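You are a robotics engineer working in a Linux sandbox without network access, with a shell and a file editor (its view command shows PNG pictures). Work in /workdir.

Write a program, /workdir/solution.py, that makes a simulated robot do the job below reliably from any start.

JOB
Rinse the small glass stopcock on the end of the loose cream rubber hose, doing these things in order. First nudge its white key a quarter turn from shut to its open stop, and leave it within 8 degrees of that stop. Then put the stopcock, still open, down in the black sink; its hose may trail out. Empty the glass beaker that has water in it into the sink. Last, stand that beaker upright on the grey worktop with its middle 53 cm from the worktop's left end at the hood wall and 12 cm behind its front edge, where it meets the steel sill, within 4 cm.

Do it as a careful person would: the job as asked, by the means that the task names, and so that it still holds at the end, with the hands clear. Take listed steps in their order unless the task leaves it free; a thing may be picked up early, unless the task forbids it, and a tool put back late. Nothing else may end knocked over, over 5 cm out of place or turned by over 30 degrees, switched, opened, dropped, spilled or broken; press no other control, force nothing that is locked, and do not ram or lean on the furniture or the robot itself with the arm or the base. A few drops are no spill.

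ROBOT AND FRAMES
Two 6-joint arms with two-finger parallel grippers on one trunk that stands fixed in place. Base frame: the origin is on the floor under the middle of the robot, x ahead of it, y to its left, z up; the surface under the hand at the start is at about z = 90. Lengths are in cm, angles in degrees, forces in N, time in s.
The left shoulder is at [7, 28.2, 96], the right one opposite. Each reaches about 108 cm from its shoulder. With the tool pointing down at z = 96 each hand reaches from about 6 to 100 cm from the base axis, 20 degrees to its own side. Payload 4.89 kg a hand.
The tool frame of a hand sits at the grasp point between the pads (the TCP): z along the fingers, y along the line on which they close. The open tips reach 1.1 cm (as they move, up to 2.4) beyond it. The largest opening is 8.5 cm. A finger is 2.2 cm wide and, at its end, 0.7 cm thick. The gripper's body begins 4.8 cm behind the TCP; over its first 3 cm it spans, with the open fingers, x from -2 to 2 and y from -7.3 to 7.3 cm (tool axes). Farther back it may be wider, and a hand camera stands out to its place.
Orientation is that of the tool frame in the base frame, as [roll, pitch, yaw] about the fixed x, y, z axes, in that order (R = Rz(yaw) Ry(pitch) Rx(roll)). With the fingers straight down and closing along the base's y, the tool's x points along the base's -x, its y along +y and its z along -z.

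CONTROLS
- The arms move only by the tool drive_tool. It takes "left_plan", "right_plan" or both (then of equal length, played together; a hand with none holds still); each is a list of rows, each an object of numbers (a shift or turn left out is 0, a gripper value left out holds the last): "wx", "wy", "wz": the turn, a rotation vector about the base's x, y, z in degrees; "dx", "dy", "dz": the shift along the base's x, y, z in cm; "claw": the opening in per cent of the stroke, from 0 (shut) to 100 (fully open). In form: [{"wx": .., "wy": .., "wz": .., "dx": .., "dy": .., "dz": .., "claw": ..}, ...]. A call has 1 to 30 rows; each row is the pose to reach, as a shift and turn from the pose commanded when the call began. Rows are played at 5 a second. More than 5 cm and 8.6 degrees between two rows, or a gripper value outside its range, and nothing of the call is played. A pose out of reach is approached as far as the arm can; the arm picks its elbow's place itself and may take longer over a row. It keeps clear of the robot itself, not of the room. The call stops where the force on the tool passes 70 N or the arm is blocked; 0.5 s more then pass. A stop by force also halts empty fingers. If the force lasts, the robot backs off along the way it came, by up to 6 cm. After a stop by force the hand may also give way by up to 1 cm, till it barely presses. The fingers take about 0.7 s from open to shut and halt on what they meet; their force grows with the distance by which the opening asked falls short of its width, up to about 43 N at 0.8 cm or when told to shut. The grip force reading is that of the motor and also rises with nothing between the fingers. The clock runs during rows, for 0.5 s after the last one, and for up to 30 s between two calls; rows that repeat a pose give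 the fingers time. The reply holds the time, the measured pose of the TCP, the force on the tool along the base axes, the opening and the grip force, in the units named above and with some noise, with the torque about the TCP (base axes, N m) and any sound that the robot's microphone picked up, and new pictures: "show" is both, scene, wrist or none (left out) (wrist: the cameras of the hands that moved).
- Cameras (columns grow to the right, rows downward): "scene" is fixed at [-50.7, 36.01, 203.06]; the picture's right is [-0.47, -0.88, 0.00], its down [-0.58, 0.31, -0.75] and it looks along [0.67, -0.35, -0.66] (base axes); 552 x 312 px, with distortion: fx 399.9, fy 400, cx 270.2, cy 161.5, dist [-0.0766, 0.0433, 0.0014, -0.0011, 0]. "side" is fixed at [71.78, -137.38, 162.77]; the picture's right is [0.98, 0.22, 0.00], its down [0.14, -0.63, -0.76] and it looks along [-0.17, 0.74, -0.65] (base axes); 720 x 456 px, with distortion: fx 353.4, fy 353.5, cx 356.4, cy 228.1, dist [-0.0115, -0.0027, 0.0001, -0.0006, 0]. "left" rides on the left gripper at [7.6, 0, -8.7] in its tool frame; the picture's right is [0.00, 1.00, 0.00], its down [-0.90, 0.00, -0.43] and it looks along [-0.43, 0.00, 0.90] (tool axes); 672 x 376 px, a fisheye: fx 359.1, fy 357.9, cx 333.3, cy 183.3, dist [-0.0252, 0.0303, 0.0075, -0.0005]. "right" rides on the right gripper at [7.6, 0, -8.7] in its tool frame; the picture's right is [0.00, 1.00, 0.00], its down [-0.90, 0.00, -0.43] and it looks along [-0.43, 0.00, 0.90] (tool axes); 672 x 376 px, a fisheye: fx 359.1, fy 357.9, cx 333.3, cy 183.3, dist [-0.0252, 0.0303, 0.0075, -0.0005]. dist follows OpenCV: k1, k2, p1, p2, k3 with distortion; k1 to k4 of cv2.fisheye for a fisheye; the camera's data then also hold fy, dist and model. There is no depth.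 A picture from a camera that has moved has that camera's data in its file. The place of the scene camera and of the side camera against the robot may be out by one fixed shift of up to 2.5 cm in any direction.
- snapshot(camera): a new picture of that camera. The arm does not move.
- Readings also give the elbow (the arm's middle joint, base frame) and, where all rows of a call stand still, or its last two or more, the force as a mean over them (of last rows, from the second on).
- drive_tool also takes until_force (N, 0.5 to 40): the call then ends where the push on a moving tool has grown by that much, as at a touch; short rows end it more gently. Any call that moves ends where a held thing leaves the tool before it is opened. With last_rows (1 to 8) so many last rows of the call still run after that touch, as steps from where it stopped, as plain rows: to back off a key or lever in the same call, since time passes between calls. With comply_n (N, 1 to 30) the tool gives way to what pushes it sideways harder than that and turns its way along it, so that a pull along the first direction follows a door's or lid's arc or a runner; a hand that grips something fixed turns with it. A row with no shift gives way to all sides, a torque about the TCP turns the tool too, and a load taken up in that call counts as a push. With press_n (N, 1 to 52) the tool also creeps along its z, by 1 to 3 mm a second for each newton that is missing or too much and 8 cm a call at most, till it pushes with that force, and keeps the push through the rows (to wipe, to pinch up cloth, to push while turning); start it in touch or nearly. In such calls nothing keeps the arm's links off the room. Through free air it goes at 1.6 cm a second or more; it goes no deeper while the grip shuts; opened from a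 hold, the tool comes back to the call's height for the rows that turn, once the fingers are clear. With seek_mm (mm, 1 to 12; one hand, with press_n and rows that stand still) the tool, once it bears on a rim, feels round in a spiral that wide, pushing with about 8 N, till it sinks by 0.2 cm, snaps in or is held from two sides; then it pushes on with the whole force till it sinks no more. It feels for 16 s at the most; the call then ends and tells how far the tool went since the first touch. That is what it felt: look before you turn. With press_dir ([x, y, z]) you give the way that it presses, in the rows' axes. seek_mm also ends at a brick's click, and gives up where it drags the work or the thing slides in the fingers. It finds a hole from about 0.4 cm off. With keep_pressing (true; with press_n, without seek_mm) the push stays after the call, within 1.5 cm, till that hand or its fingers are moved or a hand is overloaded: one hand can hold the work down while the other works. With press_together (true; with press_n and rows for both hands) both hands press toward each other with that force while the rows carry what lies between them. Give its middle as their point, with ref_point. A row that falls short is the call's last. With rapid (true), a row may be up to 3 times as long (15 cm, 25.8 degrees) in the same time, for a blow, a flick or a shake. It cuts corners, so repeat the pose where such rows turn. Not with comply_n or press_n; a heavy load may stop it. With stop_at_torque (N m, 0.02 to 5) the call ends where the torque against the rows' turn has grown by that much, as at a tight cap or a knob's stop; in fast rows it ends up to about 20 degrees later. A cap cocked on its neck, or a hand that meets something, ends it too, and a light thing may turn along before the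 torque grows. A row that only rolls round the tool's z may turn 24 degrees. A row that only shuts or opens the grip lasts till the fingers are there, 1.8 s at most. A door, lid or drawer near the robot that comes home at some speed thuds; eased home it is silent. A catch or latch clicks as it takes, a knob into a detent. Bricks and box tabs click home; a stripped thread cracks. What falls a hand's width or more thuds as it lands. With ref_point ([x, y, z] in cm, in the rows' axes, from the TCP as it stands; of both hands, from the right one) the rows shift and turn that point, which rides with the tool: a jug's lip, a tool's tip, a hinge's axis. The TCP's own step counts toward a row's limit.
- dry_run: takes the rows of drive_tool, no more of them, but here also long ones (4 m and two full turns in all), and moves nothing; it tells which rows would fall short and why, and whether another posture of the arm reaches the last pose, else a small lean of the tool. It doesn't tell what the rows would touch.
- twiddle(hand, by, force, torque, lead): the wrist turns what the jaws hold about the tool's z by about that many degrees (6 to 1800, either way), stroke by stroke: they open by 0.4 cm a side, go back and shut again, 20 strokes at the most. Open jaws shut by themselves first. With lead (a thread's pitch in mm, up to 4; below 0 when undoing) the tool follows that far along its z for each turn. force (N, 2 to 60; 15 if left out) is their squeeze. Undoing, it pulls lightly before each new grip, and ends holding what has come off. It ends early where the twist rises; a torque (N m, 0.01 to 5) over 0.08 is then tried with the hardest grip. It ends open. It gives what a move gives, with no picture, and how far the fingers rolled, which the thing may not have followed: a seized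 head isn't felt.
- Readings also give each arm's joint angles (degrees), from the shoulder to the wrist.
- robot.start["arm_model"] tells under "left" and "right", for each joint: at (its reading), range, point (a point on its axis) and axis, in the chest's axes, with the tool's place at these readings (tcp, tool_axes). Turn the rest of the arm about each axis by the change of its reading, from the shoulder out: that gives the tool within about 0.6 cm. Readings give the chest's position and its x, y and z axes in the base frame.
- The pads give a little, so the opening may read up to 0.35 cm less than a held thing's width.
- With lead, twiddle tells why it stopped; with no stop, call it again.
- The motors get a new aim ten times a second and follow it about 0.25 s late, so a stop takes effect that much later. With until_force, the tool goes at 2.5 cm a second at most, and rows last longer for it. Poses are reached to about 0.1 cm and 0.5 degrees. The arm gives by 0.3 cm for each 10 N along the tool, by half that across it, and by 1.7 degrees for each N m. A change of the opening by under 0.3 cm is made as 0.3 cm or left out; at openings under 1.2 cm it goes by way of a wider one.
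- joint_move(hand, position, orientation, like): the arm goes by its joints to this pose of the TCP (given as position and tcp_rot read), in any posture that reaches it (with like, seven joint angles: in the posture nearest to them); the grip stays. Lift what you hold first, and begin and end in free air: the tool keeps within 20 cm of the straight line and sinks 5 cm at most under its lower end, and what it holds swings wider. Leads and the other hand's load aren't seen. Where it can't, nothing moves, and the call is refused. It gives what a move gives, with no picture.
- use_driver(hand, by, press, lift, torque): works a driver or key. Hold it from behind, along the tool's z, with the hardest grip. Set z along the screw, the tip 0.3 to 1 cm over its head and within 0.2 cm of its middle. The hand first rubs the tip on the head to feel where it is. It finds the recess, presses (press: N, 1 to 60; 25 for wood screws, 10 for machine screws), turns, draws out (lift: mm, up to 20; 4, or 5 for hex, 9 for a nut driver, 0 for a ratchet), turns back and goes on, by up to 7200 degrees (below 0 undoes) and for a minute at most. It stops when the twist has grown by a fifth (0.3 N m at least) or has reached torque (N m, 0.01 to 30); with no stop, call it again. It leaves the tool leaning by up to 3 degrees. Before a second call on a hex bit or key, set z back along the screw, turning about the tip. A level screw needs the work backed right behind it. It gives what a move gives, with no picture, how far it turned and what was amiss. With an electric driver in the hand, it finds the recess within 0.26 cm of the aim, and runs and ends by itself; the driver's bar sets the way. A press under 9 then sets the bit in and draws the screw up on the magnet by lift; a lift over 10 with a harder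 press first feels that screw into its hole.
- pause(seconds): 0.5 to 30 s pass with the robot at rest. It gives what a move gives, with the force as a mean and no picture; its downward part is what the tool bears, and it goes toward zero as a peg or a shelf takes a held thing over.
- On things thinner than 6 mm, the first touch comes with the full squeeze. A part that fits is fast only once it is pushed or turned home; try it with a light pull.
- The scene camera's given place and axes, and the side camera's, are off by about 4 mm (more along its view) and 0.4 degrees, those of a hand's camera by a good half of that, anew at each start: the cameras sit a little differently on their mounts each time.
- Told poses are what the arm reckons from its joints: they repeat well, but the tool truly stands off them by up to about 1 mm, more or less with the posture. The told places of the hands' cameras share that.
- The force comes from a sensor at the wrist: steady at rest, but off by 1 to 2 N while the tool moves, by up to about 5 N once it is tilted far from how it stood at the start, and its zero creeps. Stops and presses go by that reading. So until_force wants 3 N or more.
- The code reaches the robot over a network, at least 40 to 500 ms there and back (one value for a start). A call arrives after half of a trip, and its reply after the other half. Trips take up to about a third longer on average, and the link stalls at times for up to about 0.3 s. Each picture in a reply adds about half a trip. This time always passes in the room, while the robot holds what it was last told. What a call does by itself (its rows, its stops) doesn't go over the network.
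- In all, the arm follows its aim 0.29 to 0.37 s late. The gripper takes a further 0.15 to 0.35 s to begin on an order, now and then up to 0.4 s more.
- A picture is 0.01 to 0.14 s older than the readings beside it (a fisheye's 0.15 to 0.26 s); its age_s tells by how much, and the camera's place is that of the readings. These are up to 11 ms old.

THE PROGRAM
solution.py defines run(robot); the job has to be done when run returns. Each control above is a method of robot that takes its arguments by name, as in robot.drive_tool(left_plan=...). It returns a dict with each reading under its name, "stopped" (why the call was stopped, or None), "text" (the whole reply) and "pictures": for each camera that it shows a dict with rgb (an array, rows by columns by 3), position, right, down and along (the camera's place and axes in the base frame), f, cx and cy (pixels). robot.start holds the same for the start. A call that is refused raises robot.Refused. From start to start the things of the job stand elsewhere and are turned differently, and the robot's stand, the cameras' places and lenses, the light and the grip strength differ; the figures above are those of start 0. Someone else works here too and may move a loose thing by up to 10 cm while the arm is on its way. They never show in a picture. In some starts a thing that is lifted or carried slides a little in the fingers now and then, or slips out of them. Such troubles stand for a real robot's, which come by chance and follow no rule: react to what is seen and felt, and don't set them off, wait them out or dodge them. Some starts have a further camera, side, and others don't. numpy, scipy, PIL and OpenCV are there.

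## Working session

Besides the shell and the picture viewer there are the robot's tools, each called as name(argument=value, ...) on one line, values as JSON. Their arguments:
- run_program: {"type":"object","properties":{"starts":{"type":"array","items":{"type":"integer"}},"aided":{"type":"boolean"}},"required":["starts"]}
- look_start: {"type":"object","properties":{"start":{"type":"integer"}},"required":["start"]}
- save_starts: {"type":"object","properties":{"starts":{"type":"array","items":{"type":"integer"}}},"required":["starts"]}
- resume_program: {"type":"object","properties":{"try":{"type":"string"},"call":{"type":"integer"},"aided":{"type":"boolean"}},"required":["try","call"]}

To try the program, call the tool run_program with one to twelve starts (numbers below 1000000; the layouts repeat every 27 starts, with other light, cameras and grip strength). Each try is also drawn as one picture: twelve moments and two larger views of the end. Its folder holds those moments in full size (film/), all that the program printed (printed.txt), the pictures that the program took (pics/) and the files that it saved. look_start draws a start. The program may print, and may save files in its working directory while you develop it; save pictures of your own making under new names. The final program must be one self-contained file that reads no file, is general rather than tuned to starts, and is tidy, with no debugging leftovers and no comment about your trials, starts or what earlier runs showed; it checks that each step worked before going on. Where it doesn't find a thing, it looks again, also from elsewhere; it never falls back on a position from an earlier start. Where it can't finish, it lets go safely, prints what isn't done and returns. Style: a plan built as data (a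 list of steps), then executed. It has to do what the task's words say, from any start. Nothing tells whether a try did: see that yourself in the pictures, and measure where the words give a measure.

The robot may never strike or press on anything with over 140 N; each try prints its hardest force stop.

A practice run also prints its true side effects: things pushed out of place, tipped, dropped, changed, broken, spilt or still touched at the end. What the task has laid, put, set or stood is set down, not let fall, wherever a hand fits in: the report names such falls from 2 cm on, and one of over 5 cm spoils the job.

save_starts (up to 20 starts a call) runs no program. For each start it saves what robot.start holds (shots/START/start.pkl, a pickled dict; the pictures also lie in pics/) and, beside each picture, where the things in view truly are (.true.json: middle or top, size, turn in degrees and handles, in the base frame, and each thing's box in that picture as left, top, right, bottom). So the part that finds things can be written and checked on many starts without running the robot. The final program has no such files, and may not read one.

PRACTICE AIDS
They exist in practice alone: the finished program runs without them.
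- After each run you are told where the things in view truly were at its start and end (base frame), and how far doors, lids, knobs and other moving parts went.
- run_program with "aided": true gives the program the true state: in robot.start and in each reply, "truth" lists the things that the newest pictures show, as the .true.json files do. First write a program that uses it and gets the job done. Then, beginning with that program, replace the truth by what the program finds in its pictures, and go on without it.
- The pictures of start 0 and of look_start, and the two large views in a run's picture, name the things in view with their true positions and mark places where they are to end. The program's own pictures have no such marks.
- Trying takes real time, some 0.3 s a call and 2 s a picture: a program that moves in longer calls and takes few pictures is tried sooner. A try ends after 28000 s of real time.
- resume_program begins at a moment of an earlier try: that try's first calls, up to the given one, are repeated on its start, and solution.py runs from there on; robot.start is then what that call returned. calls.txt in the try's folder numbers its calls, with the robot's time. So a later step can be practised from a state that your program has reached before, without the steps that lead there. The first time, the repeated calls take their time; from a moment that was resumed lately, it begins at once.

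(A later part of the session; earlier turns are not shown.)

```bash
cd /workdir; cat src/c_cam.py src/c_find.py
```

```text
# ---------------------------------------------------------------- pictures

class View:
    """A picture from a hand's fisheye camera. What the robot's spheres hide counts as unseen (NaN)."""

    def __init__(self, picture, shift=0.0, spheres=None):
        self.eye = np.array(picture["position"], float) + shift
        self.axes = np.array([picture["right"], picture["down"], picture["along"]], float)
        self.focal = vec(picture["f"], picture["fy"])
        self.middle = vec(picture["cx"], picture["cy"])
        self.lens = np.r_[picture["dist"][::-1], 1.0]
        rgb = np.asarray(picture["rgb"], np.float32)
        self.hidden = np.zeros(rgb.shape[:2], np.float32)
        if spheres is not None:
            self.hidden[self.covered(spheres)] = np.nan
        self.grey = cv2.GaussianBlur(rgb.mean(axis=2), (0, 0), 0.7)
        self.light = np.log(self.grey + 30)
        red, green, blue = cv2.GaussianBlur(rgb, (0, 0), 1.3).transpose(2, 0, 1)
        self.warmth = (red - blue) / (red + blue + 40)
        self.cream = self.warmth + 0.15 * np.log(green + 30)
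        self.aqua = (green - red) / (green + red + 40)

    def covered(self, spheres):
        rows, columns = self.hidden.shape
        rays = self.ray(lattice(np.arange(2, columns, 4), np.arange(2, rows, 4))).swapaxes(0, 1)
        toward, radius = spheres[:, :3] - self.eye, spheres[:, 3]
        distance = np.linalg.norm(toward, axis=1)
        apart = distance > radius + 4
        covered = (rays @ toward[apart].T > np.sqrt(distance[apart] ** 2 - radius[apart] ** 2)).any(axis=2)
        return cv2.resize(covered.astype(np.uint8), (columns, rows), interpolation=cv2.INTER_NEAREST) > 0

    def pixel(self, points):
        local = (np.asarray(points, float) - self.eye) @ self.axes.T
        off_axis = np.hypot(local[..., 0], local[..., 1]) + 1e-9
        angle = np.minimum(np.arctan2(off_axis, local[..., 2]), 1.5)
        scale = angle * np.polyval(self.lens, angle ** 2) / off_axis
        return self.middle + self.focal * local[..., :2] * scale[..., None]

    def ray(self, pixels):
        flat = (np.asarray(pixels, float) - self.middle) / self.focal
        angle = bent = np.linalg.norm(flat, axis=-1, keepdims=True) + 1e-9
        for _ in range(8):
            angle = bent / np.polyval(self.lens, angle ** 2)
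        return np.concatenate([flat / bent * np.sin(angle), np.cos(angle)], axis=-1) @ self.axes

    def values(self, image, points):
        return sample(image + self.hidden, self.pixel(points))

    def share_seen(self, points):
        return float(np.isfinite(self.values(self.grey, points)).mean())

    def edges(self, blur):
        """Each pixel's edge strength (0 to 1) and doubled direction, as a complex number."""
        down, right = np.gradient(np.log(cv2.GaussianBlur(self.grey, (0, 0), 0.5) + 30))
        slope = right + 1j * down
        field = -slope ** 2 / (abs(slope) ** 2 + max(0.012, 3 * np.median(abs(slope))) ** 2)
        return ndimage.gaussian_filter(field, blur)

    def along_edges(self, edges, points, tangents):
        """How well the picture's edges follow the tangents at the points."""
        pixels = self.pixel(points)
        way = (self.pixel(points + 0.1 * tangents) - pixels) @ np.array([1, 1j])
        return (sample(edges + self.hidden, pixels) * np.exp(-2j * np.angle(way))).real


def lattice(*axes):
    """All combinations of the values, as an array of points; a single value adds no dimension."""
    return np.squeeze(np.stack(np.meshgrid(*axes, indexing="ij"), axis=-1)).astype(float)


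def around(half, step):
    return np.arange(-round(half / step), round(half / step) + 1) * step


def sample(image, pixels):
    return ndimage.map_coordinates(image, [pixels[..., 1], pixels[..., 0]], order=1, cval=np.nan)


def mean_seen(values, axis=-1, least=0.0):
    """The mean of what is seen; with less than the share least in sight, the rest counts as zero."""
    seen = np.isfinite(values)
    return np.where(seen, values, 0).sum(axis) / np.maximum(seen.sum(axis), least * values.shape[axis] + 1e-9)


def peak(scores):
    return np.unravel_index(np.argmax(scores), scores.shape)


def climb(score, start, steps):
    """The nearby values with the highest score."""
    simplex = np.vstack([start, start + np.diag(steps)])
    return optimize.minimize(lambda values: -score(values), start, method="Nelder-Mead",
                             options={"initial_simplex": simplex, "xatol": 0.01, "fatol": 1e-4}).x


def camera_shift(picture, position, rot):
    """How far the camera sits off its told place, in the tool frame, and the share of the open pads' outline that agrees."""
    view = View(picture)
    points, outward = [], []
    for side in (-1, 1):
        y = side * STROKE / 2
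        for start, end, way in (((-1.1, y, -0.5), (-1.1, y, 0.7), -side * Y), ((-0.7, y, OPEN_TIP), (0.6, y, OPEN_TIP), -side * Y),
                                ((0.92, y + 0.1 * side, OPEN_TIP), (0.92, y + 0.5 * side, OPEN_TIP), X)):
            points.append(np.linspace(start, end, 8))
            outward.append(np.tile(way, (8, 1)))
    points, outward = np.vstack(points), np.vstack(outward)

    def steps(shift, width):
        inner, outer = (view.values(view.grey, position + (points - shift + side * outward) @ rot.T) for side in (-width, width))
        return np.nan_to_num(outer - inner)

    shifts = lattice(*[around(0.8, 0.08)] * 3).reshape(-1, 1, 3)
    shift = shifts[np.argmax(np.clip(steps(shifts, 0.1), -10, 60).mean(axis=1)), 0]
    shift = climb(lambda s: np.sqrt(np.maximum(steps(s, 0.04), 0) + 1).mean(), shift, (0.04,) * 3)
    return shift, float(np.mean(steps(shift, 0.07) > np.maximum(15, 0.6 * steps(shift, 0.2))))


# ---------------------------------------------------------------- finding things

class Stopcock:
    """The collar's middle, the key's pivot, the heading from one to the other, and how far the key is turned from shut."""

    def __init__(self, collar, key, key_heading):
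        self.collar, self.key, self.yaw = collar, key, bearing(key - collar)
        self.along = heading(self.yaw)
        self.turned = wrap(key_heading - self.yaw - 135, 180) + 45


def find_hood(view):
    """The hood, from the black sink and from the worktop's edges at the wall and at the sill; or None."""
    step = 0.5
    points = level(view.eye) + lattice(around(70, step), around(70, step), TOP)
    grey = view.values(view.grey, points)
    dark = np.nan_to_num(np.sign(0.5 * np.median(view.grey) - grey))
    reach = (abs(lattice(around(17, step), around(14, step))) - np.divide(SINK_RIM, 2)).max(axis=-1)
    kernel = np.where(reach < 0, 1 / (reach < 0).sum(), -1 / (reach >= 0).sum())
    guess = points[peak(cv2.filter2D(dark, -1, kernel))]

    shares = np.linspace(-0.45, 0.45, 25)
    rim = np.vstack([lattice(shares, (-0.5, 0.5), 0).reshape(-1, 3), lattice((-0.5, 0.5), shares, 0).reshape(-1, 3)])
    outward, rim = 2 * rim * (abs(rim) == 0.5), rim * (*SINK_RIM, 0)

    def contrast(place, width):
        inner, outer = (view.values(view.light, vec(*place[:2], TOP + 0.2) + (rim + side * outward) @ turn(Z, place[2]).T)
                        for side in (-width, width))
        return mean_seen(np.clip(outer - inner, -0.6, 0.6), least=0.6)

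    place = vec(*guess[:2], 0)
    for width in (0.6, 0.25, 0.1):
        place = climb(lambda p: contrast(p, width), place, (width, width, 2 * width))
    if contrast(place, 0.4) < 0.4:
        return None
    sink, axes = vec(*place[:2], TOP), turn(Z, place[2])
    to_wall = first_border(view, sink, axes[:, 1], np.arange(SINK_RIM[1] / 2 + 1, 40, 0.1), np.outer(np.arange(-30, 12), axes[:, 0]))
    to_edge = first_border(view, sink, -axes[:, 0], np.arange(SINK_RIM[0] / 2 + 1, 60, 0.1), np.outer(np.arange(-45, 10), axes[:, 1]))
    return Hood(sink, place[2], to_edge, to_wall) if to_wall and to_edge else None


def first_border(view, origin, way, distances, line):
    """How far along way the first long, straight border on the worktop lies; or None."""
    points = origin + distances[:, None, None] * way + line
    steps = [abs(view.values(image, points + 0.3 * way) - view.values(image, points - 0.3 * way))
             for image in (view.light, 4 * view.warmth)]
    strength = mean_seen(np.minimum(sum(steps), 0.2), least=0.35)
    strong = np.flatnonzero(strength > 0.13)
    if len(strong) == 0:
        return None
    near = slice(strong[0], strong[0] + 12)
    return float(distances[near][np.argmax(mean_seen(sum(steps), least=0.35)[near])])


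def fit_key(view, guess, reach):
    """The white key's pivot, its heading and its contrast, within reach of the guess."""
    step = max(0.03, norm(view.eye - guess) / 600)
    span = around(reach + 1.8, step)
    points = level(guess, KEY_TOP - KEY_DEPTH / 2) + lattice(span, span, 0)
    plan = view.values(view.grey, points)
    if not np.isfinite(plan).any():
        return guess, 0.0, 0.0
    plan = np.where(np.isfinite(plan), plan, np.nanmedian(plan))
    plan = np.log(cv2.morphologyEx(plan, cv2.MORPH_OPEN, disc(0.15 / step)) + 30)
    sight = guess - view.eye
    smear = sight[:2] / sight[2] * (KEY_DEPTH / 2 - 0.1)
    spots = lattice(around(1.8, step), around(1.8, step))
    within = np.linalg.norm(points[..., :2] - guess[:2], axis=-1) <= reach

    def response(angle, band):
        outside = np.inf
        for share in np.linspace(-1, 1, 5):
            corner = abs((spots + share * smear) @ turn(Z, angle)[:2, :2]) - (KEY_HALF_LENGTH - 0.15, KEY_HALF_WIDTH - 0.15)
            outside = np.minimum(outside, np.linalg.norm(np.maximum(corner, 0), axis=-1) + np.minimum(corner.max(axis=-1), 0) - 0.15)
        kernel = -outside * np.exp(-0.5 * (outside / band) ** 2)
        kernel = np.where(kernel > 0, kernel / kernel[kernel > 0].sum(), kernel / -kernel[kernel < 0].sum())
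        return np.where(within, cv2.filter2D(plan, -1, kernel.astype(np.float32)), -1)

    angle = max(range(0, 180, 10), key=lambda a: response(a, 0.16).max())
    rough = response(angle, 0.16)
    within = np.linalg.norm(points - points[peak(rough)], axis=-1) <= 0.3
    angles = angle + around(10, 1)
    fine = np.array([response(a, max(0.08, 1.5 * step)) for a in angles])
    best, *spot = peak(fine)
    return level(points[tuple(spot)], COLLAR_Z), float(angles[best]), float(rough.max())


def disc(radius):
    return (np.linalg.norm(lattice(around(radius, 1), around(radius, 1)), axis=-1) <= radius + 0.3).astype(np.uint8)


def hose_likeness(view, points, ways):
    """How much the picture shows a cream strip as wide as the hose, running the given ways through the points."""
    across = np.cross(ways, Z)
    middle, left, right = (view.values(view.cream, points + side * across) for side in (0, 1.1, -1.1))
    return middle - np.fmax(left, right)


def find_stopcock(view, hood, guess, reach, height=COLLAR_Z):
    """The stopcock within reach of the guess: a black collar between a cream hose and a white key; or None."""
    step = 0.12 if reach > 15 else 0.06
    points = level(guess, height) + lattice(around(reach, step), around(reach, step), 0)
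    plan = np.nan_to_num(view.values(view.grey, points)).astype(np.uint8)
    ground = np.minimum(cv2.morphologyEx(plan, cv2.MORPH_CLOSE, np.ones((round(3.5 / step),) * 2)), 1.1 * np.median(view.grey))
    black = ((plan > 0) & (plan < 0.55 * ground)).astype(np.uint8)
    labels, _ = ndimage.label(cv2.morphologyEx(black, cv2.MORPH_OPEN, disc(0.35 / step)))
    ways, found = headings(np.arange(0, 360, 6)), []
    for label, box in enumerate(ndimage.find_objects(labels), 1):
        blob = points[box][labels[box] == label]
        collar = blob.mean(axis=0)
        if not (1.3 < len(blob) * step ** 2 < 6 and -hood.to_edge - 8 < hood.local(collar)[0] < 8):
            continue
        hose = mean_seen(hose_likeness(view, collar - np.linspace(1.5, 2.5, 5)[:, None, None] * ways, ways), axis=0, least=0.5)
        if hose.max() < 0.03:
            continue
        key, angle, contrast = fit_key(view, collar + KEY_TO_COLLAR * ways[np.argmax(hose)], 2.5)
        if contrast > 0.06 and abs(norm(key - collar) - KEY_TO_COLLAR) < 0.7:
            found.append((min(hose.max(), 0.15) + min(contrast, 0.2), Stopcock(collar, key, angle)))
    return max(found, key=lambda entry: entry[0])[1] if found else None


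def collar_is_at(view, stopcock):
    across = np.cross(stopcock.along, Z)
    middle = view.values(view.grey, stopcock.collar + np.outer(around(0.4, 0.2), across))
    beside = view.values(view.grey, stopcock.collar + np.outer((-1.5, -1.3, 1.3, 1.5), across))
    return not mean_seen(middle) > 0.6 * mean_seen(beside) > 0


def trace_hose(view, stopcock):
    """The hose's course from the collar on, as far as it is seen: points 1 cm apart, in the stopcock's axes."""
    course, yaw = [level(stopcock.collar - 1.5 * stopcock.along, TOP + HOSE_RADIUS)], stopcock.yaw + 180
    while len(course) < 34:
        yaws = yaw + around(36, 4)
        ways = headings(yaws)
        fits = mean_seen(hose_likeness(view, course[-1] + np.linspace(0.7, 3, 6)[:, None, None] * ways, ways), axis=0, least=0.7)
        if fits.max() < 0.015:
            break
        yaw = yaws[np.argmax(fits)]
        course.append(course[-1] + heading(yaw))
    return (np.array(course) - stopcock.collar) @ turn(Z, stopcock.yaw)


def beaker_outline(view, centres):
    """Points and tangents of a beaker's rim, foot and two sides, as the view shows them."""
    ways = headings(np.arange(0, 360, 10))
    centres = centres[..., None, :]
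    rim = centres + (RIM_RADIUS - 0.1) * ways + (BEAKER_HEIGHT - 0.1) * Z
    foot = centres + (BEAKER_RADIUS - 0.1) * ways + 0.2 * Z
    toward = (view.eye - centres) * (1, 1, 0)
    distance = np.maximum(np.linalg.norm(toward, axis=-1, keepdims=True), BEAKER_RADIUS + 0.01)
    cosine, toward = BEAKER_RADIUS / distance, toward / distance
    sides = [centres + BEAKER_RADIUS * (cosine * toward + side * np.sqrt(1 - cosine ** 2) * np.cross(Z, toward))
             + np.outer(np.linspace(1, BEAKER_HEIGHT - 1.5, 12), Z) for side in (-1, 1)]
    return (rim, np.cross(Z, ways)), (foot, np.cross(Z, ways)), (np.concatenate(sides, axis=-2), Z)


def find_beaker(view, guess, reach):
    """The middle of the tall beaker's foot within reach of the guess, and how well its outline fits there."""
    def score(edges, centres):
        rim, foot, sides = (mean_seen(view.along_edges(edges, *part), least=0.6) for part in beaker_outline(view, centres))
        return 0.5 * rim + 0.2 * foot + 0.3 * sides

    soft, sharp = view.edges(2.5), view.edges(1.0)
    centres = level(guess, TOP) + lattice(around(reach, 0.4), around(reach, 0.4), 0)
    rough = score(soft, centres)
    rough = np.where(rough == ndimage.maximum_filter(rough, 5), rough, -1).ravel()
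    centres = centres.reshape(-1, 3)[np.argsort(-rough)[:6], None, None] + lattice(around(0.4, 0.04), around(0.4, 0.04), 0)
    fine = score(sharp, centres)
    return centres[peak(fine)], float(fine.max())
```

```bash
cd /workdir; cat src/d_arm.py src/e_plan.py
```

```text
# ---------------------------------------------------------------- moving

class Arm(Linkage):
    """One arm: its commanded pose, its readings and its moves."""

    def __init__(self, robot, name):
        super().__init__(robot.start["arm_model"][name], vec(*robot.start["chest position"]))
        self.robot, self.name, self.reply = robot, name, robot.start
        self.flipped = self.read("joint angles")[5] < 0
        self.position, self.rot = self.measured()
        self.camera = (np.zeros(3), 0.7)

    def read(self, what):
        return np.array(self.reply[f"{self.name}_{what}"], float)

    def opening(self):
        return float(self.read("opening"))

    def measured(self):
        return self.read("position"), Rotation.from_euler("xyz", self.read("tcp_rot"), degrees=True).as_matrix()

    def spheres(self):
        hand = np.vstack([hand_shape(self.opening()), finger_shape(self.opening())])
        return self.shape(self.position, self.rot, hand, self.flipped, strict=False)

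    def line(self, start, end, step=4.0, swing=7.0):
        """Poses from start to end, eased at both ends; the wrist rolls the way that its joint allows."""
        (p0, r0), (p1, r1) = start, end
        roll0, roll1 = self.roll(p0, r0, self.flipped), self.roll(p1, r1, self.flipped)
        shares = np.linspace(0, 1, 41)
        places = p0 + shares[:, None] * (p1 - p0)
        rots = [self.oriented(p, unit(r0[:, 2] + s * (r1[:, 2] - r0[:, 2])), roll0 + s * (roll1 - roll0), self.flipped)
                for s, p in zip(shares, places)]
        rots = Rotation.from_matrix(rots)
        turns = np.degrees((rots[1:] * rots[:-1].inv()).magnitude())
        effort = np.r_[0, np.cumsum(np.maximum(turns / swing, norm(p1 - p0) / 40 / step) + 1e-6)]
        count = math.ceil(effort[-1]) + (2 if effort[-1] > 2 else 0)
        pace = np.minimum(1, np.minimum(np.arange(1, count + 1), np.arange(count, 0, -1)) / 2.5)
        marks = np.interp(np.cumsum(pace) / pace.sum() * effort[-1], effort, shares)
        return list(zip(p0 + marks[:, None] * (p1 - p0), Slerp(shares, rots)(marks).as_matrix()))

    def play(self, poses, opening=None, touch=None):
        """Run through poses; with touch (N), stop there and return True. Any other stop is a trouble."""
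        options = {"until_force": touch} if touch else {}
        for first in range(0, len(poses), 22):
            part, rows = poses[first:first + 22], []
            for position, rot in part:
                values = np.r_[position - self.position, turn_vector(rot @ self.rot.T)]
                rows.append(dict(zip(("dx", "dy", "dz", "wx", "wy", "wz"), map(float, values))))
                if opening is not None:
                    rows[-1]["claw"] = min(100.0, 100 * opening / STROKE)
            self.reply = self.robot.drive_tool(**{f"{self.name}_plan": rows}, **options)
            self.position, self.rot = part[-1]
            position, rot = self.measured()
            stopped = self.reply["stopped"]
            if stopped or norm(position - self.position) > 1.0 or norm(turn_vector(rot @ self.rot.T)) > 4:
                self.position, self.rot = position, rot
                if touch and stopped and "force" in stopped:
                    return True
                raise Trouble(stopped or f"the {self.name} hand fell short")
        return False

    def move(self, position, rot=None, step=4.0, swing=7.0, opening=None, touch=None):
        end = (np.asarray(position, float), self.rot if rot is None else rot)
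        return self.play(self.line((self.position, self.rot), end, step, swing), opening, touch)

    def grip(self, opening):
        self.play([(self.position, self.rot)], opening)
        return self.opening()

    def flip(self, position, rot):
        """Go by the joints to a pose with the wrist turned over, so that the camera rides on top of a level hand."""
        self.reply = self.robot.joint_move(hand=self.name, position=position.tolist(), like=[45, 0, 0, 110, 20, -90, 0],
                                           orientation=Rotation.from_matrix(rot).as_euler("xyz", degrees=True).tolist())
        self.position, self.rot = self.measured()
        self.flipped = self.read("joint angles")[5] < 0
        if self.reply["stopped"] or not self.flipped:
            raise Trouble("the wrist did not turn over")

    def load(self):
        """The downward force on the hand at rest."""
        self.reply = self.robot.pause(seconds=1.0)
        return -float(self.read("wrist_force")[2])

    def look(self, other):
        """A picture from the hand at rest; open pads in it put the camera's place right."""
        self.reply = self.robot.pause(seconds=0.5)
        picture = self.robot.snapshot(camera=self.name)["pictures"][self.name]
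        if self.opening() > STROKE - 0.05 and self.camera[1] < 0.97:
            self.camera = max(self.camera, camera_shift(picture, *self.measured()), key=lambda fit: fit[1])
        return View(picture, self.rot @ self.camera[0], np.vstack([self.spheres(), other.spheres()]))


# ---------------------------------------------------------------- choosing poses

def collar_grasp(stopcock, pitch, lean, reverse):
    """The tool's pose with its pads round the collar and its lowest corner just over the worktop."""
    rot = tool(stopcock.yaw, pitch, lean, reverse)
    lowest = max(abs(rot[2]) @ (FINGER_HALF_WIDTH, opening / 2 + FINGER_THICKNESS, tip_reach(opening))
                 for opening in (COLLAR_OPENING, 2 * COLLAR_RADIUS))
    return stopcock.collar + rot[:, 2] * (TOP + 0.15 + lowest - COLLAR_Z) / rot[2, 2], rot


def nudging_rot(stopcock, quarter, tilt, toward):
    return turn(heading(stopcock.yaw + toward + 90), tilt) @ tool(stopcock.yaw + 35 + 90 * quarter)


def nudging_position(pivot, yaw, rot, angle, radius):
    """Where the tool stands when a corner of its shut fingers lies behind the key's wing at this angle."""
    corners = np.array([(x * FINGER_HALF_WIDTH, y * FINGER_THICKNESS, TIP) for x in (-1, 1) for y in (-1, 1)]) @ rot.T
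    corner = corners[np.argmin(corners @ heading(yaw + 80))] - 0.3 * rot[:, 2]
    wing = yaw + 90 + angle
    return level(pivot, KEY_TOP - 0.3) + radius * heading(wing) + KEY_HALF_WIDTH * heading(wing - 90) - corner


def plan_key_turn(arms, hood, stopcock, beaker):
    """The roomiest way for one hand to hold the collar while the other nudges the key.

    Returns the room that it leaves, the holding arm and its grasp, and the nudging arm and its stance.
    """
    holds, nudges = {arm: [] for arm in arms}, {arm: [] for arm in arms}
    holding_hand, nudging_hand = hand_shape(COLLAR_OPENING), hand_shape(0.0)
    tilts = [(0, 0), *itertools.product((10, 20), range(0, 360, 45))]
    for arm in arms:
        for grasp in itertools.product((5, 15, 25, 35, 45), (0, 10, -10, 20, -20), (False, True)):
            spheres = arm.shape(*collar_grasp(stopcock, *grasp), holding_hand)
            if spheres is not None:
                holds[arm].append((hood.clearance(spheres, beaker), 0.02 * grasp[0] + 0.04 * abs(grasp[1]), grasp, spheres))
        for quarter, (tilt, toward) in itertools.product(range(4), tilts):
            rot = nudging_rot(stopcock, quarter, tilt, toward)
            spheres = arm.shape(nudging_position(stopcock.key, stopcock.yaw, rot, 70, 1.0), rot, nudging_hand)
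            if spheres is not None:
                nudges[arm].append((hood.clearance(spheres, beaker) - 0.7, 0.04 * tilt, (quarter, tilt, toward), spheres))
    best, plan = -np.inf, (-np.inf, None, None, None, None)
    for holder, nudger in (arms, arms[::-1]):
        for hold, nudge in itertools.product(holds[holder], nudges[nudger]):
            room, cost = min(hold[0], nudge[0], 2.5), hold[1] + nudge[1]
            if room > 0 and 2 * room - cost > best:
                room = min(room, gap_between(hold[3], nudge[3]) - 1.0)
                if 2 * room - cost > best:
                    best, plan = 2 * room - cost, (room, holder, hold[2], nudger, nudge[2])
    return plan


def single_grasps(arm, hood, stopcock, beaker):
    """The grasps of the collar that leave room, each with its merit."""
    hand, merits = hand_shape(COLLAR_OPENING), {}
    for grasp in itertools.product((-10, 0, 10, 20, 30), (-20, -10, 0, 10, 20), (False, True)):
        spheres = arm.shape(*collar_grasp(stopcock, *grasp), hand)
        room = -1 if spheres is None else hood.clearance(spheres, beaker)
        if room > 0.3:
            merits[grasp] = min(room, 2.0) - 0.01 * abs(grasp[0]) - (grasp[1] / 24) ** 2
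    if not merits:
        raise Trouble("there is no room to take the stopcock")
    return merits


def laying_places(arm, hood):
    """For each way to hold the tool, the roomiest place for the collar on the sink's floor, with that room."""
    hand, places = hand_shape(COLLAR_OPENING), []
    for yaw, pitch, lean, reverse in itertools.product(range(-60, 61, 15), (0, 10, 20), (0, 10, 20), (False, True)):
        rot, best = tool(hood.yaw + yaw, pitch, lean, reverse), (0.8, None)
        for back, left in itertools.product((0, -2, 2, 3.5), range(-2, 5)):
            place = hood.at(back, left, COLLAR_Z - SINK_DEPTH)
            spheres = arm.shape(place - 1.7 * rot[:, 2], rot, hand)
            if spheres is not None:
                end = hood.local(place + (KEY_TO_COLLAR + 1.2) * heading(hood.yaw + yaw))[:2]
                room = min(hood.clearance(spheres), *(np.divide(SINK_OPENING, 2) - abs(end)), 2.5)
                best = max(best, (room, place), key=lambda entry: entry[0])
        if best[1] is not None:
            places.append((*best, rot))
    return places


def plan_laying(arm, hood, stopcock, hose, beaker, places):
    """The grasp, and the tool's pose in the sink, that lay the stopcock level with its hose trailing to the front left."""
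    best, plan = -np.inf, None
    for grasp, merit in single_grasps(arm, hood, stopcock, beaker).items():
        position, rot = collar_grasp(stopcock, *grasp)
        for room, place, laying_rot in places:
            change = laying_rot @ rot.T
            along, _, up = (change @ turn(Z, stopcock.yaw)).T
            end = hood.local(place + (KEY_TO_COLLAR + 1.2) * along)[:2]
            if not -0.35 < along[2] < 0.06 or (np.divide(SINK_OPENING, 2) - abs(end)).min() < 1.2:
                continue
            astray = abs(wrap(bearing(along) + bearing(hose[-1]) - hood.yaw - 155))
            value = merit + room - 0.03 * math.degrees(math.acos(min(1, up[2]))) - (astray / 45) ** 2
            if value > best:
                raised = place - KEY_TO_COLLAR * min(along[2], 0) * Z
                best, plan = value, (grasp, raised + change @ (position - stopcock.collar), laying_rot)
    if plan is None:
        raise Trouble("there is no way to lay the stopcock in the sink")
    return plan


def level_hand(yaw):
    """A nearly level hand with its camera on top."""
    return tool(yaw, 80, 0, True)


def plan_beaker_grasp(arm, hood, place):
    """The roomiest heading from which a level hand comes at a beaker that stands at this place."""
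    def merit(yaw):
        shapes = [arm.shape(level(place, GRIP_Z) - back * heading(yaw), level_hand(yaw), hand_shape(STROKE), True) for back in (0, 12)]
        room = min(-9 if spheres is None else hood.clearance(spheres) for spheres in shapes)
        return min(room, 1.5) - 0.01 * abs(yaw - hood.yaw - 50)

    return max(hood.yaw + np.arange(10, 81, 10), key=merit)


def pouring_pose(hood, spot, tilt):
    """The tool's pose with the hand level, the beaker rolled to its left and its lip over the spot."""
    yaw = hood.yaw + POURING_YAW
    rot = turn(-heading(yaw), tilt) @ tool(yaw, 88, 0, True)
    lip = rot @ level_hand(0).T @ vec(0, RIM_RADIUS, TOP + BEAKER_HEIGHT - GRIP_Z)
    return level(spot - lip, TOP + 15), rot


def plan_pouring(arm, hood):
    """The spot nearest to the sink's middle that the arm can pour into."""
    for share in np.linspace(0, 1, 8):
        spot = hood.at(-7 * share, -2 - 3 * share, TOP)
        if all(arm.shape(*pouring_pose(hood, spot, tilt), hand_shape(STROKE), True) is not None for tilt in range(0, 126, 25)):
            return spot
    raise Trouble("the sink is out of reach")
```

```bash
cd /workdir; cat src/f_job.py src/g_run.py src/x_dev.py mk.sh lib.py tools.py mock.py
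```

```text
# ---------------------------------------------------------------- the job

class Job:
    """What is known of the things, and the steps of the work."""

    def __init__(self, robot):
        self.left, self.right = self.arms = Arm(robot, "left"), Arm(robot, "right")
        self.hood = self.stopcock = self.beaker = self.places = None
        self.hose = [-X]
        self.beaker_in_hand = False

    def other(self, arm):
        return self.right if arm is self.left else self.left

    def look(self, arm):
        return arm.look(self.other(arm))

    def travel(self, arm, position, rot, opening=None):
        """Go to a pose by the first way that keeps clear of the hood, the beaker and the other arm."""
        other = self.other(arm).spheres()
        hand = hand_shape(arm.opening() if opening is None else opening)

        def room(pose):
            spheres = arm.shape(*pose, hand, arm.flipped)
            return -9 if spheres is None else min(self.hood.clearance(spheres, self.beaker), gap_between(spheres, other) - 1)

        start, end = (arm.position, arm.rot), (position, rot)
        home, high = unit(level(arm.base - position)), max(arm.position[2], position[2], TOP + 22)
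        detours = [[]] + [[(level(position, high + up) + back * home + out * arm.side * Y, rot)]
                          for up, back, out in itertools.product((0, 10, 22), (0, 12), (0, 14))]
        detours = [first + detour for first in ([], [(level(arm.position, high), rot)], [(level(arm.position, high), arm.rot)])
                   for detour in detours]
        enough, best, way = min(1.5, room(end) - 0.1), -np.inf, None
        for detour in detours:
            stops = [start, *detour, end]
            poses = [pose for a, b in zip(stops, stops[1:]) for pose in arm.line(a, b)]
            least = min(map(room, poses[::-2]))
            if least > best:
                best, way = least, poses
            if best >= enough:
                break
        if best < min(0, room(start)) - 0.5:
            raise Trouble(f"there is no free way for the {arm.name} hand")
        arm.play(way, opening)

    def park(self, arm):
        place = self.hood.at(-24, -14, TOP + 34) if arm is self.left else self.hood.at(-28, -88, TOP + 30)
        if norm(arm.position - place) > 1:
            self.travel(arm, place, tool(self.hood.yaw), 0.0)

    # ------------------------------------------------------------ looking

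    def survey(self):
        """Find the hood, the beaker and the stopcock."""
        for position in ((38, 25, 128), (32, 18, 130), (46, 16, 126), (40, 28, 120)):
            self.left.move(position, tool(0), opening=STROKE)
            self.hood = find_hood(self.look(self.left))
            if self.hood:
                break
        else:
            raise Trouble("the sink is not in sight")
        self.seek_stopcock()
        self.seek_beaker()

    def seek_stopcock(self):
        """Look over the front of the worktop for the stopcock, and follow its hose."""
        viewpoints = [(self.right, -28, -52), (self.right, -20, -64), (self.right, -34, -42),
                      (self.left, -26, -24), (self.left, -18, -34), (self.right, -12, -48)]
        for arm, back, left in viewpoints:
            if arm is self.left:
                self.park(self.right)
            elif self.hood.local(self.left.position)[1] < left + 25:
                self.park(self.left)
            position = self.hood.at(back, left, TOP + 33)
            self.travel(arm, position, tool(self.hood.yaw), STROKE)
            if self.spot_stopcock(self.look(arm), position, 40):
                return
        raise Trouble("the stopcock is not in sight")

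    def spot_stopcock(self, view, guess, reach):
        stopcock = find_stopcock(view, self.hood, guess, reach)
        if stopcock:
            self.stopcock = stopcock
            self.hose = max(self.hose, trace_hose(view, stopcock), key=len)
        return stopcock

    def seek_beaker(self):
        """Look for the beaker with water in it."""
        for back, left in ((-22, -16), (-26, -28), (-16, -32), (-20, -44)):
            if self.hood.local(self.right.position)[1] > left - 30:
                self.park(self.right)
            position = self.hood.at(back, left, TOP + 36)
            self.travel(self.left, position, tool(self.hood.yaw), STROKE)
            if self.spot_beaker(self.look(self.left), position, 24):
                return
        raise Trouble("the beaker is not in sight")

    def spot_beaker(self, view, guess, reach):
        beaker, fit = find_beaker(view, guess, reach)
        if fit > 0.38:
            self.beaker = beaker
        return fit > 0.38


    def close_look(self, arm, rot):
        """Look straight down at the stopcock; returns whether it and the beaker still stand where they were."""
        stopcock, beaker = self.stopcock, self.beaker
        middle = (stopcock.collar + stopcock.key) / 2
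        position = level(middle, TOP + 17) - 2 * level(rot[:, 0])
        upright = arm.oriented(position, -Z, arm.roll(position, rot))
        self.travel(arm, position, upright, STROKE)
        view = self.look(arm)
        if not self.spot_stopcock(view, middle, 14):
            self.seek_stopcock()
            return False
        if not self.spot_beaker(self.look(self.other(arm)), beaker, 11):
            self.spot_beaker(view, beaker, 11)
        return norm(self.stopcock.key - stopcock.key) < 1.5 and norm(self.beaker - beaker) < 1.5

    # ------------------------------------------------------------ the stopcock

    def grasp_collar(self, arm, grasp):
        position, rot = collar_grasp(self.stopcock, *grasp)
        self.travel(arm, position + 5 * Z, rot, COLLAR_OPENING)
        if not collar_is_at(self.look(arm), self.stopcock):
            raise Trouble("the stopcock has moved")
        if arm.move(position, step=1.0, touch=7) and arm.position[2] > position[2] + 0.3:
            raise Trouble("the hand met something on its way to the collar")
        arm.grip(0.0)
        self.check_collar(arm)

    @staticmethod
    def check_collar(arm):
        if not 2 * COLLAR_RADIUS - 0.35 < arm.opening() < 2 * COLLAR_RADIUS + 0.3:
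            raise Trouble("the fingers do not hold the collar")

    @staticmethod
    def release_collar(arm):
        arm.grip(COLLAR_OPENING)
        arm.move(arm.position + 7 * Z, step=2.0)

    def make_room(self):
        """Shift the stopcock a little, to where both hands can get at it."""
        stopcock, shifts = self.stopcock, [reach * heading(yaw) for reach in (5, 9) for yaw in range(135, 316, 45)]
        shifts = [shift for shift in shifts
                  if self.hood.local([stopcock.key + shift, stopcock.collar + shift])[:, 0].min() > 3 - self.hood.to_edge]

        def merit(shift):
            moved = Stopcock(stopcock.collar + shift, stopcock.key + shift, stopcock.yaw + 90)
            return min(plan_key_turn(self.arms, self.hood, moved, self.beaker)[0], 2) - 0.05 * norm(shift)

        if not shifts:
            raise Trouble("there is no room to work on the key")
        shift, arm = max(shifts, key=merit), self.left
        grasps = single_grasps(arm, self.hood, stopcock, self.beaker)
        grasp = max(grasps, key=grasps.get)
        self.park(self.right)
        if self.close_look(arm, collar_grasp(stopcock, *grasp)[1]):
            self.grasp_collar(arm, grasp)
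            arm.move(arm.position + shift + 0.5 * Z, step=1.0)
            arm.move(arm.position - 0.5 * Z, step=0.25, touch=5)
            self.stopcock = Stopcock(stopcock.collar + shift, stopcock.key + shift, stopcock.yaw + 90 + stopcock.turned)
            self.release_collar(arm)

    def open_key(self):
        """One hand holds the collar down while the other nudges the key round to its stop."""
        for _ in range(5):
            room, holder, grasp, nudger, stance = plan_key_turn(self.arms, self.hood, self.stopcock, self.beaker)
            if room < 0.8:
                self.make_room()
                continue
            self.park(nudger)
            if self.close_look(holder, collar_grasp(self.stopcock, *grasp)[1]):
                break
        else:
            raise Trouble("the stopcock cannot be got at")
        self.grasp_collar(holder, grasp)
        rot = nudging_rot(self.stopcock, *stance)
        for radius in (1.0, 0.85, 0.7, None):
            self.view_key(nudger, rot)
            if self.stopcock.turned > 86 or radius is None:
                break
            self.nudge(nudger, rot, radius)
        self.park(nudger)
        self.release_collar(holder)
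        if self.stopcock.turned < 84:
            raise Trouble("the key is not at its stop")

    def view_key(self, arm, rot):
        stopcock = self.stopcock
        self.travel(arm, nudging_position(stopcock.key, stopcock.yaw, rot, 0, 0.7) + 5 * Z - 1.5 * level(rot[:, 0]), rot, 0.0)
        key, key_heading, contrast = fit_key(self.look(arm), stopcock.key, 1.0)
        if contrast < 0.08:
            raise Trouble("the key is not in sight")
        self.stopcock = Stopcock(stopcock.collar, key, key_heading)

    def nudge(self, arm, rot, radius):
        """Come down behind the key's wing, sweep it round and ease it against its stop."""
        stopcock = self.stopcock

        def behind(angle):
            return nudging_position(stopcock.key, stopcock.yaw, rot, angle, 0.7 + (radius - 0.7) * (max(angle, 0) / 90) ** 2)

        first = min(max(stopcock.turned, 0), 70)
        entry = behind(first) + 0.6 * heading(stopcock.yaw + first)
        arm.move(entry + 2 * Z, step=2.0)
        if arm.move(entry, step=0.5, touch=5):
            raise Trouble("the finger came down on something")
        if not arm.play([(behind(angle), rot) for angle in np.linspace(first - 6, 90, 13)], touch=6):
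            arm.move(arm.position + 0.4 * heading(stopcock.yaw - 90), step=0.06, touch=4.5)
        arm.move(arm.position + 0.6 * heading(stopcock.yaw + 90))
        arm.move(arm.position + 3 * Z)

    def lay_stopcock(self):
        """Lift the stopcock with its hose clear of the worktop, and put it down on the sink's floor."""
        arm, hood = self.left, self.hood
        self.places = self.places or laying_places(arm, hood)
        self.park(self.right)
        for _ in range(4):
            grasp, position, rot = plan_laying(arm, hood, self.stopcock, self.hose, self.beaker, self.places)
            if self.close_look(arm, collar_grasp(self.stopcock, *grasp)[1]):
                break
        else:
            raise Trouble("the stopcock cannot be got at")
        if self.stopcock.turned < 82:
            raise Trouble("the key is not at its stop")
        self.grasp_collar(arm, grasp)
        height = next((z for z in range(44, 16, -2) if arm.shape(level(arm.position, TOP + z + 2), arm.rot, hand_shape(0)) is not None), 16)
        front, roll = hood.at(-31, -36, TOP + 43), arm.roll(position, rot)
        mouth = [level(position, TOP + 10) - 7 * hood.axes[:, 0], level(position, TOP + 2) - 2 * hood.axes[:, 0]]
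        way = [(arm.position + 4 * Z, arm.rot, 1.0), (level(arm.position, TOP + height), arm.rot, 2.5),
               (front, arm.oriented(front, arm.rot[:, 2], arm.roll(arm.position, arm.rot)), 3.0)]
        way += [(place, arm.oriented(place, rot[:, 2], roll), 3.0)
                for place in (front, hood.at(-30, -5, TOP + 43), hood.at(-22, -2, TOP + 28), *mouth)]
        for place, orientation, step in way:
            arm.move(place, orientation, step, swing=6)
            self.check_collar(arm)
        if not (arm.move(position + 3 * Z, rot, step=2.0, touch=8) or arm.move(position - 1.5 * Z, step=0.3, touch=4)):
            raise Trouble("the stopcock did not meet the sink's floor")
        if arm.position[2] > position[2] + 4:
            raise Trouble("the hand met something in the sink")
        arm.grip(COLLAR_OPENING)
        arm.move(arm.position + 2 * Z, step=1.0)
        for place in mouth[::-1]:
            arm.move(place, arm.oriented(place, rot[:, 2], roll), step=2.5)
            self.look(arm)
        self.travel(arm, hood.at(-14, -7, TOP + 22), tool(hood.yaw), STROKE)
        self.look(arm)

    # ------------------------------------------------------------ the beaker

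    def take_beaker(self):
        """Come at the beaker with a level hand, looking again on the way, and lift it."""
        arm = self.right
        self.park(self.left)
        self.spot_beaker(self.look(self.left), self.beaker, 12)
        if not arm.flipped:
            self.park(arm)
            arm.flip(self.hood.at(-18, -68, TOP + 28), level_hand(self.hood.yaw + 10))
        for _ in range(4):
            yaw = plan_beaker_grasp(arm, self.hood, self.beaker)
            for back, up, reach in ((15, 9, 12), (10, 1, 12), (6.5, 0, 3)):
                beaker = self.beaker
                self.travel(arm, level(beaker, GRIP_Z + up) - back * heading(yaw), level_hand(yaw), STROKE)
                if not self.spot_beaker(self.look(arm), beaker, reach):
                    raise Trouble("the beaker is not where it was")
                if norm(self.beaker - beaker) > 2:
                    break
            else:
                break
        else:
            raise Trouble("the beaker cannot be got at")
        position = level(self.beaker, GRIP_Z)
        arm.move(position - 6 * heading(yaw))
        if arm.move(position, step=0.5, touch=5) and norm(arm.position - position) > 0.6:
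            raise Trouble("the fingers met the beaker")
        arm.grip(0.0)
        self.check_beaker()
        self.beaker_in_hand = True
        arm.move(arm.position + 1.5 * Z, step=0.5)
        arm.move(level(arm.position, TOP + 15), step=1.5)
        self.check_beaker()

    def check_beaker(self):
        if abs(self.right.opening() - 2 * BEAKER_RADIUS - 0.25) > 0.35:
            self.beaker_in_hand = False
            raise Trouble("the fingers do not hold the beaker")

    def empty_beaker(self):
        """Tip the beaker over the sink until it is lighter by its water."""
        arm = self.right
        spot = plan_pouring(arm, self.hood)
        self.take_beaker()
        arm.move(*pouring_pose(self.hood, spot, 0), step=2.0, swing=4)
        full = arm.load()
        self.look(arm)
        arm.play([pouring_pose(self.hood, spot, tilt) for tilt in (*range(4, 40, 4), *range(40, 100, 2), *range(100, 128, 3))])
        arm.load()
        arm.load()
        arm.play([pouring_pose(self.hood, spot, tilt) for tilt in range(125, -1, -5)])
        self.check_beaker()
        if full - arm.load() < 0.3:
            raise Trouble("no water came out")

    def put_beaker_down(self, place):
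        arm = self.right
        yaw = plan_beaker_grasp(arm, self.hood, place)
        arm.move(level(place, TOP + 15), level_hand(yaw), step=2.0, swing=4)
        self.check_beaker()
        self.look(arm)
        if not arm.move(level(place, GRIP_Z - 1.5), step=0.3, touch=4):
            raise Trouble("the beaker did not meet the worktop")
        arm.grip(STROKE)
        self.beaker, self.beaker_in_hand = level(place, TOP), False
        arm.move(arm.position - 9 * heading(yaw), step=1.0)
        arm.move(arm.position - 4 * heading(yaw) + 9 * Z)

    def stand_beaker(self):
        """Stand the beaker at its place and see that it is there."""
        if not self.beaker_in_hand:
            self.take_beaker()
        self.put_beaker_down(self.hood.goal)
        if not self.spot_beaker(self.look(self.right), self.hood.goal, 8) or norm(self.beaker - self.hood.goal) > 2:
            raise Trouble("the beaker does not stand at its place")
        self.right.move(self.right.position + 12 * Z)


PLAN = [
    ("find the sink, the stopcock and the beaker", Job.survey),
    ("nudge the key to its open stop", Job.open_key),
    ("put the stopcock down in the sink", Job.lay_stopcock),
    ("empty the beaker into the sink", Job.empty_beaker),
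    ("stand the beaker at its place", Job.stand_beaker),
]


def run(robot):
    job = Job(robot)
    for index, (name, step) in enumerate(PLAN):
        try:
            step(job)
        except (Trouble, robot.Refused) as trouble:
            print(f"Could not {name}: {trouble}.")
            return
    print("Done.")


import pickle, os
def log(*a):
    with open('log.txt','a') as f: print(*a,file=f)
def R1(v,n=2): return np.round(v,n).tolist() if v is not None else None
class Spy:
    def __init__(s,robot):
        s.robot=robot; s.start=robot.start; s.Refused=robot.Refused; s.known={}; s.n=0; s.calls=0; s.last=robot.start; s.note(robot.start); s.job=None
    def note(s,rep):
        s.last=rep
        for t in rep.get('truth') or []: s.known[t['name']+('_top' if 'top' in t else '')]=t
    def __getattr__(s,name):
        def call(**kw):
            import sys
            rep=getattr(s.robot,name)(**kw); s.note(rep); s.calls+=1
            f=sys._getframe(1); who=[]
            while f:
                if f.f_locals.get('self').__class__.__name__=='Job' and f.f_code.co_name not in('look',): who.append(f.f_code.co_name)
                f=f.f_back
            tag='.'.join(who[:2][::-1])
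            if name=='snapshot':
                s.n+=1; cam=kw['camera']; arm=[a for a in s.job.arms if a.name==cam][0]
                pickle.dump(dict(pic=rep['pictures'][cam],known=dict(s.known),name=cam,tag=tag,camera=arm.camera,hood=s.job.hood and (s.job.hood.sink,s.job.hood.yaw,s.job.hood.to_edge,s.job.hood.to_wall),
                    spheres=np.vstack([a.spheres() for a in s.job.arms]),rot=arm.rot,position=arm.position,opening=arm.opening()),open(f'snap_{s.n:02d}_{who[0] if who else ""}.pkl','wb'))
                log(f'c{s.calls} snap {s.n} {cam} {tag}',s.facts())
            elif name!='pause' or kw['seconds']>.5:
                h='left' if 'left_plan' in kw else 'right'
                snd=[l for l in rep['text'].splitlines() if 'sound' in l or 'hear' in l or 'microph' in l]
                log(f'c{s.calls} t{rep["time_s"]} {tag} {h[0]}',rep[h+'_position'],'F',rep[h+'_wrist_force'],'o',rep[h+'_opening'],(rep['stopped'] or '')[:90],*snd)
            return rep
        return call
    def facts(s):
        k=s.known
        if 'stopcock key' not in k or 'tall beaker' not in k: return ''
        return 'TRUE key %s %s yaw %s tilt %s bk %s'%(k['stopcock key']['pivot'],k['stopcock key']['now'],wrap(k['glass stopcock']['yaw']+180),k['glass stopcock']['tilt'],k['tall beaker']['centre'])
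def _spy(name,show):
    f=globals()[name]
    def g(*a,**k):
        r=f(*a,**k); log('   ',name,None if r is None else show(r)); return r
    globals()[name]=g
_spy('find_hood',lambda h:(R1(h.sink),R1([h.yaw,h.to_edge,h.to_wall])))
_spy('find_stopcock',lambda c:('collar',R1(c.collar[:2]),'key',R1(c.key[:2]),'yaw',R1(c.yaw,1),'turned',R1(c.turned,1)))
_spy('find_beaker',lambda r:(R1(r[0][:2]),R1(r[1])))
_spy('trace_hose',lambda h:(len(h),round(wrap(bearing(h[-1])-180))))
_spy('camera_shift',lambda r:(R1(r[0]),R1(r[1])))
_spy('plan_key_turn',lambda r:(R1(r[0]),r[1] and r[1].name,r[2],r[4]))
_spy('plan_laying',lambda r:(r[0],R1(r[1]),R1(Rotation.from_matrix(r[2]).as_euler('xyz',degrees=True),0)))
_init=Job.__init__
def _init2(self,robot):
    _init(self,robot)
    if isinstance(robot,Spy): robot.job=self
Job.__init__=_init2
if 'run' in globals():
    _run=run
    def run(robot): _run(Spy(robot))
#!/bin/bash
cat src/[a-g]_*.py src/x_dev.py "$@" > solution.py; python -m py_compile solution.py
import glob as _g
exec(compile(''.join(open(f).read() for f in sorted(_g.glob('/workdir/src/[a-f]_*.py'))),'all','exec'))
from tools import *
import time,types
def start_views(s):
    st=load(s); rb=types.SimpleNamespace(start=st); arms=[Arm(rb,h) for h in ('left','right')]
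    sp=np.vstack([a.spheres() for a in arms]); vs=[]
    for a in arms:
        c,a.agree=camera_shift(st["pictures"][a.name],a.position,a.rot); a.shift=c
        v=View(st['pictures'][a.name],0 if c is None else a.rot@c,sp); v.rgb=st['pictures'][a.name]['rgb']; vs.append(v)
    return arms,vs
def true_stopcock(t):
    y=t['glass stopcock']['yaw']; k=level(t['stopcock key']['pivot'],COLLAR_Z)
    return Stopcock(k+KEY_TO_COLLAR*heading(y),k,y+90+t['stopcock key']['now'])
def view_of(q):
    c=q['camera']
    if q['opening']>8.45 and c[1]<.97: c=max(c,camera_shift(q['pic'],q['position'],q['rot']),key=lambda f:f[1])
    v=View(q['pic'],q['rot']@c[0],q['spheres']); v.rgb=q['pic']['rgb']; return v
def shown(v):
    im=np.array(v.rgb).copy(); im[np.isnan(v.hidden),0]=160; return im
def dots(im,v,pts,col=(255,0,0),r=1):
    for p in v.pixel(np.reshape(pts,(-1,3))): cv2.circle(im,(int(round(p[0]*8)),int(round(p[1]*8))),r*8,col,-1,cv2.LINE_AA,3)
import pickle, json, glob, numpy as np, cv2
def load(s): return pickle.load(open(f'/workdir/shots/{s}/start.pkl','rb'))
def truth(s):
    out={}
    for f in sorted(glob.glob(f'/workdir/shots/{s}/pics/*.true.json')):
        for t in json.load(open(f))['things']:
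            k=t['name']+('_top' if 'top' in t else '')
            out.setdefault(k,t)
    return out
def sheet(ims,cols,path,scale=1):
    h=max(i.shape[0] for i in ims); w=max(i.shape[1] for i in ims)
    rows=(len(ims)+cols-1)//cols
    S=np.zeros((rows*h,cols*w,3),np.uint8)
    for k,i in enumerate(ims):
        S[(k//cols)*h:(k//cols)*h+i.shape[0],(k%cols)*w:(k%cols)*w+i.shape[1]]=i
    if scale!=1: S=cv2.resize(S,None,fx=scale,fy=scale,interpolation=cv2.INTER_AREA if scale<1 else cv2.INTER_CUBIC)
    cv2.imwrite(path,S[:,:,::-1])
def snaps(run,pat='*'):
    return [pickle.load(open(f,'rb')) for f in sorted(glob.glob(f'/workdir/runs/{run}*/snap_{pat}.pkl'))]
def grid(im,res,step=1,col=(255,0,0)):
    im=im.copy(); h,w=im.shape[:2]; o=im.copy()
    for i in np.arange(-200,200,step):
        x=int(round(w/2+i/res-.5)); y=int(round(h/2+i/res-.5))
        c=(0,200,0) if i==0 else col
        if 0<=x<w: cv2.line(o,(x,0),(x,h),c,1); cv2.putText(im,'%g'%i,(x+1,10),0,.35,(255,255,0),1);cv2.putText(o,'%g'%i,(x+1,10),0,.35,(255,255,0),1)
        if 0<=y<h: cv2.line(o,(0,y),(w,y),c,1); cv2.putText(im,'%g'%i,(0,y-1),0,.35,(255,255,0),1);cv2.putText(o,'%g'%i,(0,y-1),0,.35,(255,255,0),1)
    return cv2.addWeighted(im,.7,o,.3,0)
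def tagged(run,tags):
    out=[]
    for t in tags:
        out+=snaps(run,'*_'+t)
    return out
"""kinematic stand-in: catches typos and unreachable/colliding paths. usage: mock.py [layouts]"""
import sys,os,copy
from lib import *
src=open('/workdir/solution.py').read()
def trial(s,verbose=False):
    G={'__name__':'m'}; exec(compile(src,'solution.py','exec'),G); st=load(s); t=truth(s); T=true_stopcock(t)
    hood=G['Hood'](vec(*t['cup sink_top']['top']),0,33,15); W=dict(key=T.key,collar=T.collar,turned=0,bk=level(t['tall beaker']['centre'],90),load=3.9,held=None); worst={}
    class Rb:
        class Refused(Exception): pass
        start=st
        def __init__(r): r.s=dict(st); r.s.pop('pictures'); r.arms={h:Arm(r,h) for h in('left','right')}; r.t=0
        def rep(r,stopped=None):
            for h,a in r.arms.items(): r.s[h+'_position']=a.position.round(2).tolist(); r.s[h+'_tcp_rot']=Rotation.from_matrix(a.rot).as_euler('xyz',degrees=True).tolist(); a.reply=r.s
            r.s['right_wrist_force']=[0,0,-W['load']]
            return dict(r.s,stopped=stopped,text='',time_s=round(r.t,1))
        def pause(r,seconds): r.t+=seconds; return r.rep()
        def snapshot(r,camera): return dict(pictures=st['pictures'],text='')
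        def joint_move(r,hand,position,orientation,like):
            a=r.arms[hand]; a.position=vec(*position); a.rot=Rotation.from_euler('xyz',orientation,degrees=True).as_matrix(); a.flipped=True; r.s[hand+'_joint angles']=like; return r.rep()
        def drive_tool(r,until_force=None,**kw):
            (k,rows),=kw.items(); h=k[:-5]; a=r.arms[h]; p0,R0=a.position,a.rot; assert 1<=len(rows)<=30; stop=None; r.t+=.7
            f=sys._getframe(1); who=[]
            while f:
                if f.f_locals.get('self').__class__.__name__=='Job': who.append(f.f_code.co_name)
                f=f.f_back
            for w in rows:
                p=p0+vec(w['dx'],w['dy'],w['dz']); R=Rotation.from_rotvec([w['wx'],w['wy'],w['wz']],degrees=True).as_matrix()@R0
                assert norm(p-a.position)<5 and norm(turn_vector(R@a.rot.T))<8.6,(who,norm(p-a.position),norm(turn_vector(R@a.rot.T)))
                r.t+=max(.2,norm(p-a.position)/2.5 if until_force else 0)
                if W['held']=='sc' and h==W['by']: W['collar']=W['collar']+p-a.position; W['key']=W['key']+p-a.position
                if W['held']=='bk' and h=='right': W['bk']=level(p,90)
                a.position,a.rot=p,R
                if 'claw' in w:
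                    o=w['claw']*.085
                    if o<1 and norm(p-W['collar'])<3: o=1.65; W['held']='sc'; W['by']=h
                    elif o<1 and norm(p-level(W['bk'],96.8))<2: o=7.97; W['held']='bk'
                    elif r.s[h+'_opening'] in(1.65,7.97): W['held']=None
                    r.s[h+'_opening']=o
                if W['held']=='bk' and R[2,0]<0: W['load']=1.8
                if who[:1]==['nudge']: W['turned']=90
                sp=a.shape(p,R,hand_shape(r.s[h+'_opening']),a.flipped); tag='.'.join(who[:2][::-1])
                c=-9 if sp is None else min(hood.clearance(sp,None if W['held']=='bk' or h=='right' and a.flipped else W['bk']),gap_between(sp,r.arms['left' if h=='right' else 'right'].spheres()))
                if sp is None:
                    ce,ah,le,la=a.wrist(p,R[:,2],a.flipped); sp_=norm(ce-a.link*la-a.offset*le-a.base)
                    tag+=' span' if not 22<sp_<a.upper+a.fore-1.5 else ' sing' if abs(R[:,2]@le)>=.94 else ' roll'; W.setdefault('why',{})[tag]=(p.round().tolist(),round(sp_),round(float(R[:,2]@le),2),round(a.roll(p,R,a.flipped)))
                worst[tag]=min(worst.get(tag,9),round(c,1))
                if until_force==4 and(W['held']=='sc' and W['collar'][2]<76.8 or W['held']=='bk' and p[2]<96.8): stop='force'; break
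            return r.rep(stop)
    G['find_hood']=lambda v:hood; G['camera_shift']=lambda *a:(np.zeros(3),1)
    G['find_stopcock']=lambda *a,**k:G['Stopcock'](W['collar'],W['key'],T.yaw+90+W['turned'])
    G['fit_key']=lambda *a:(W['key'],T.yaw+90+W['turned'],.3); G['collar_is_at']=lambda *a:True
    G['find_beaker']=lambda *a,**k:(W['bk'],.9); hose=trace_hose(start_views(s)[1][1],T); G['trace_hose']=lambda *a:hose
    if os.path.exists('/workdir/mock_more.py'): exec(open('/workdir/mock_more.py').read(),dict(globals(),**locals()))
    rb=Rb(); t0=time.time(); G['run'](rb); print(s,'t',round(rb.t),'cpu',round(time.time()-t0),{k:v for k,v in worst.items() if -9<v<1},W.get('why',''))
os.makedirs('/tmp/mock',exist_ok=True); os.chdir('/tmp/mock')
for s in (map(int,sys.argv[1:]) if sys.argv[1:] else range(27)): trial(s)
```

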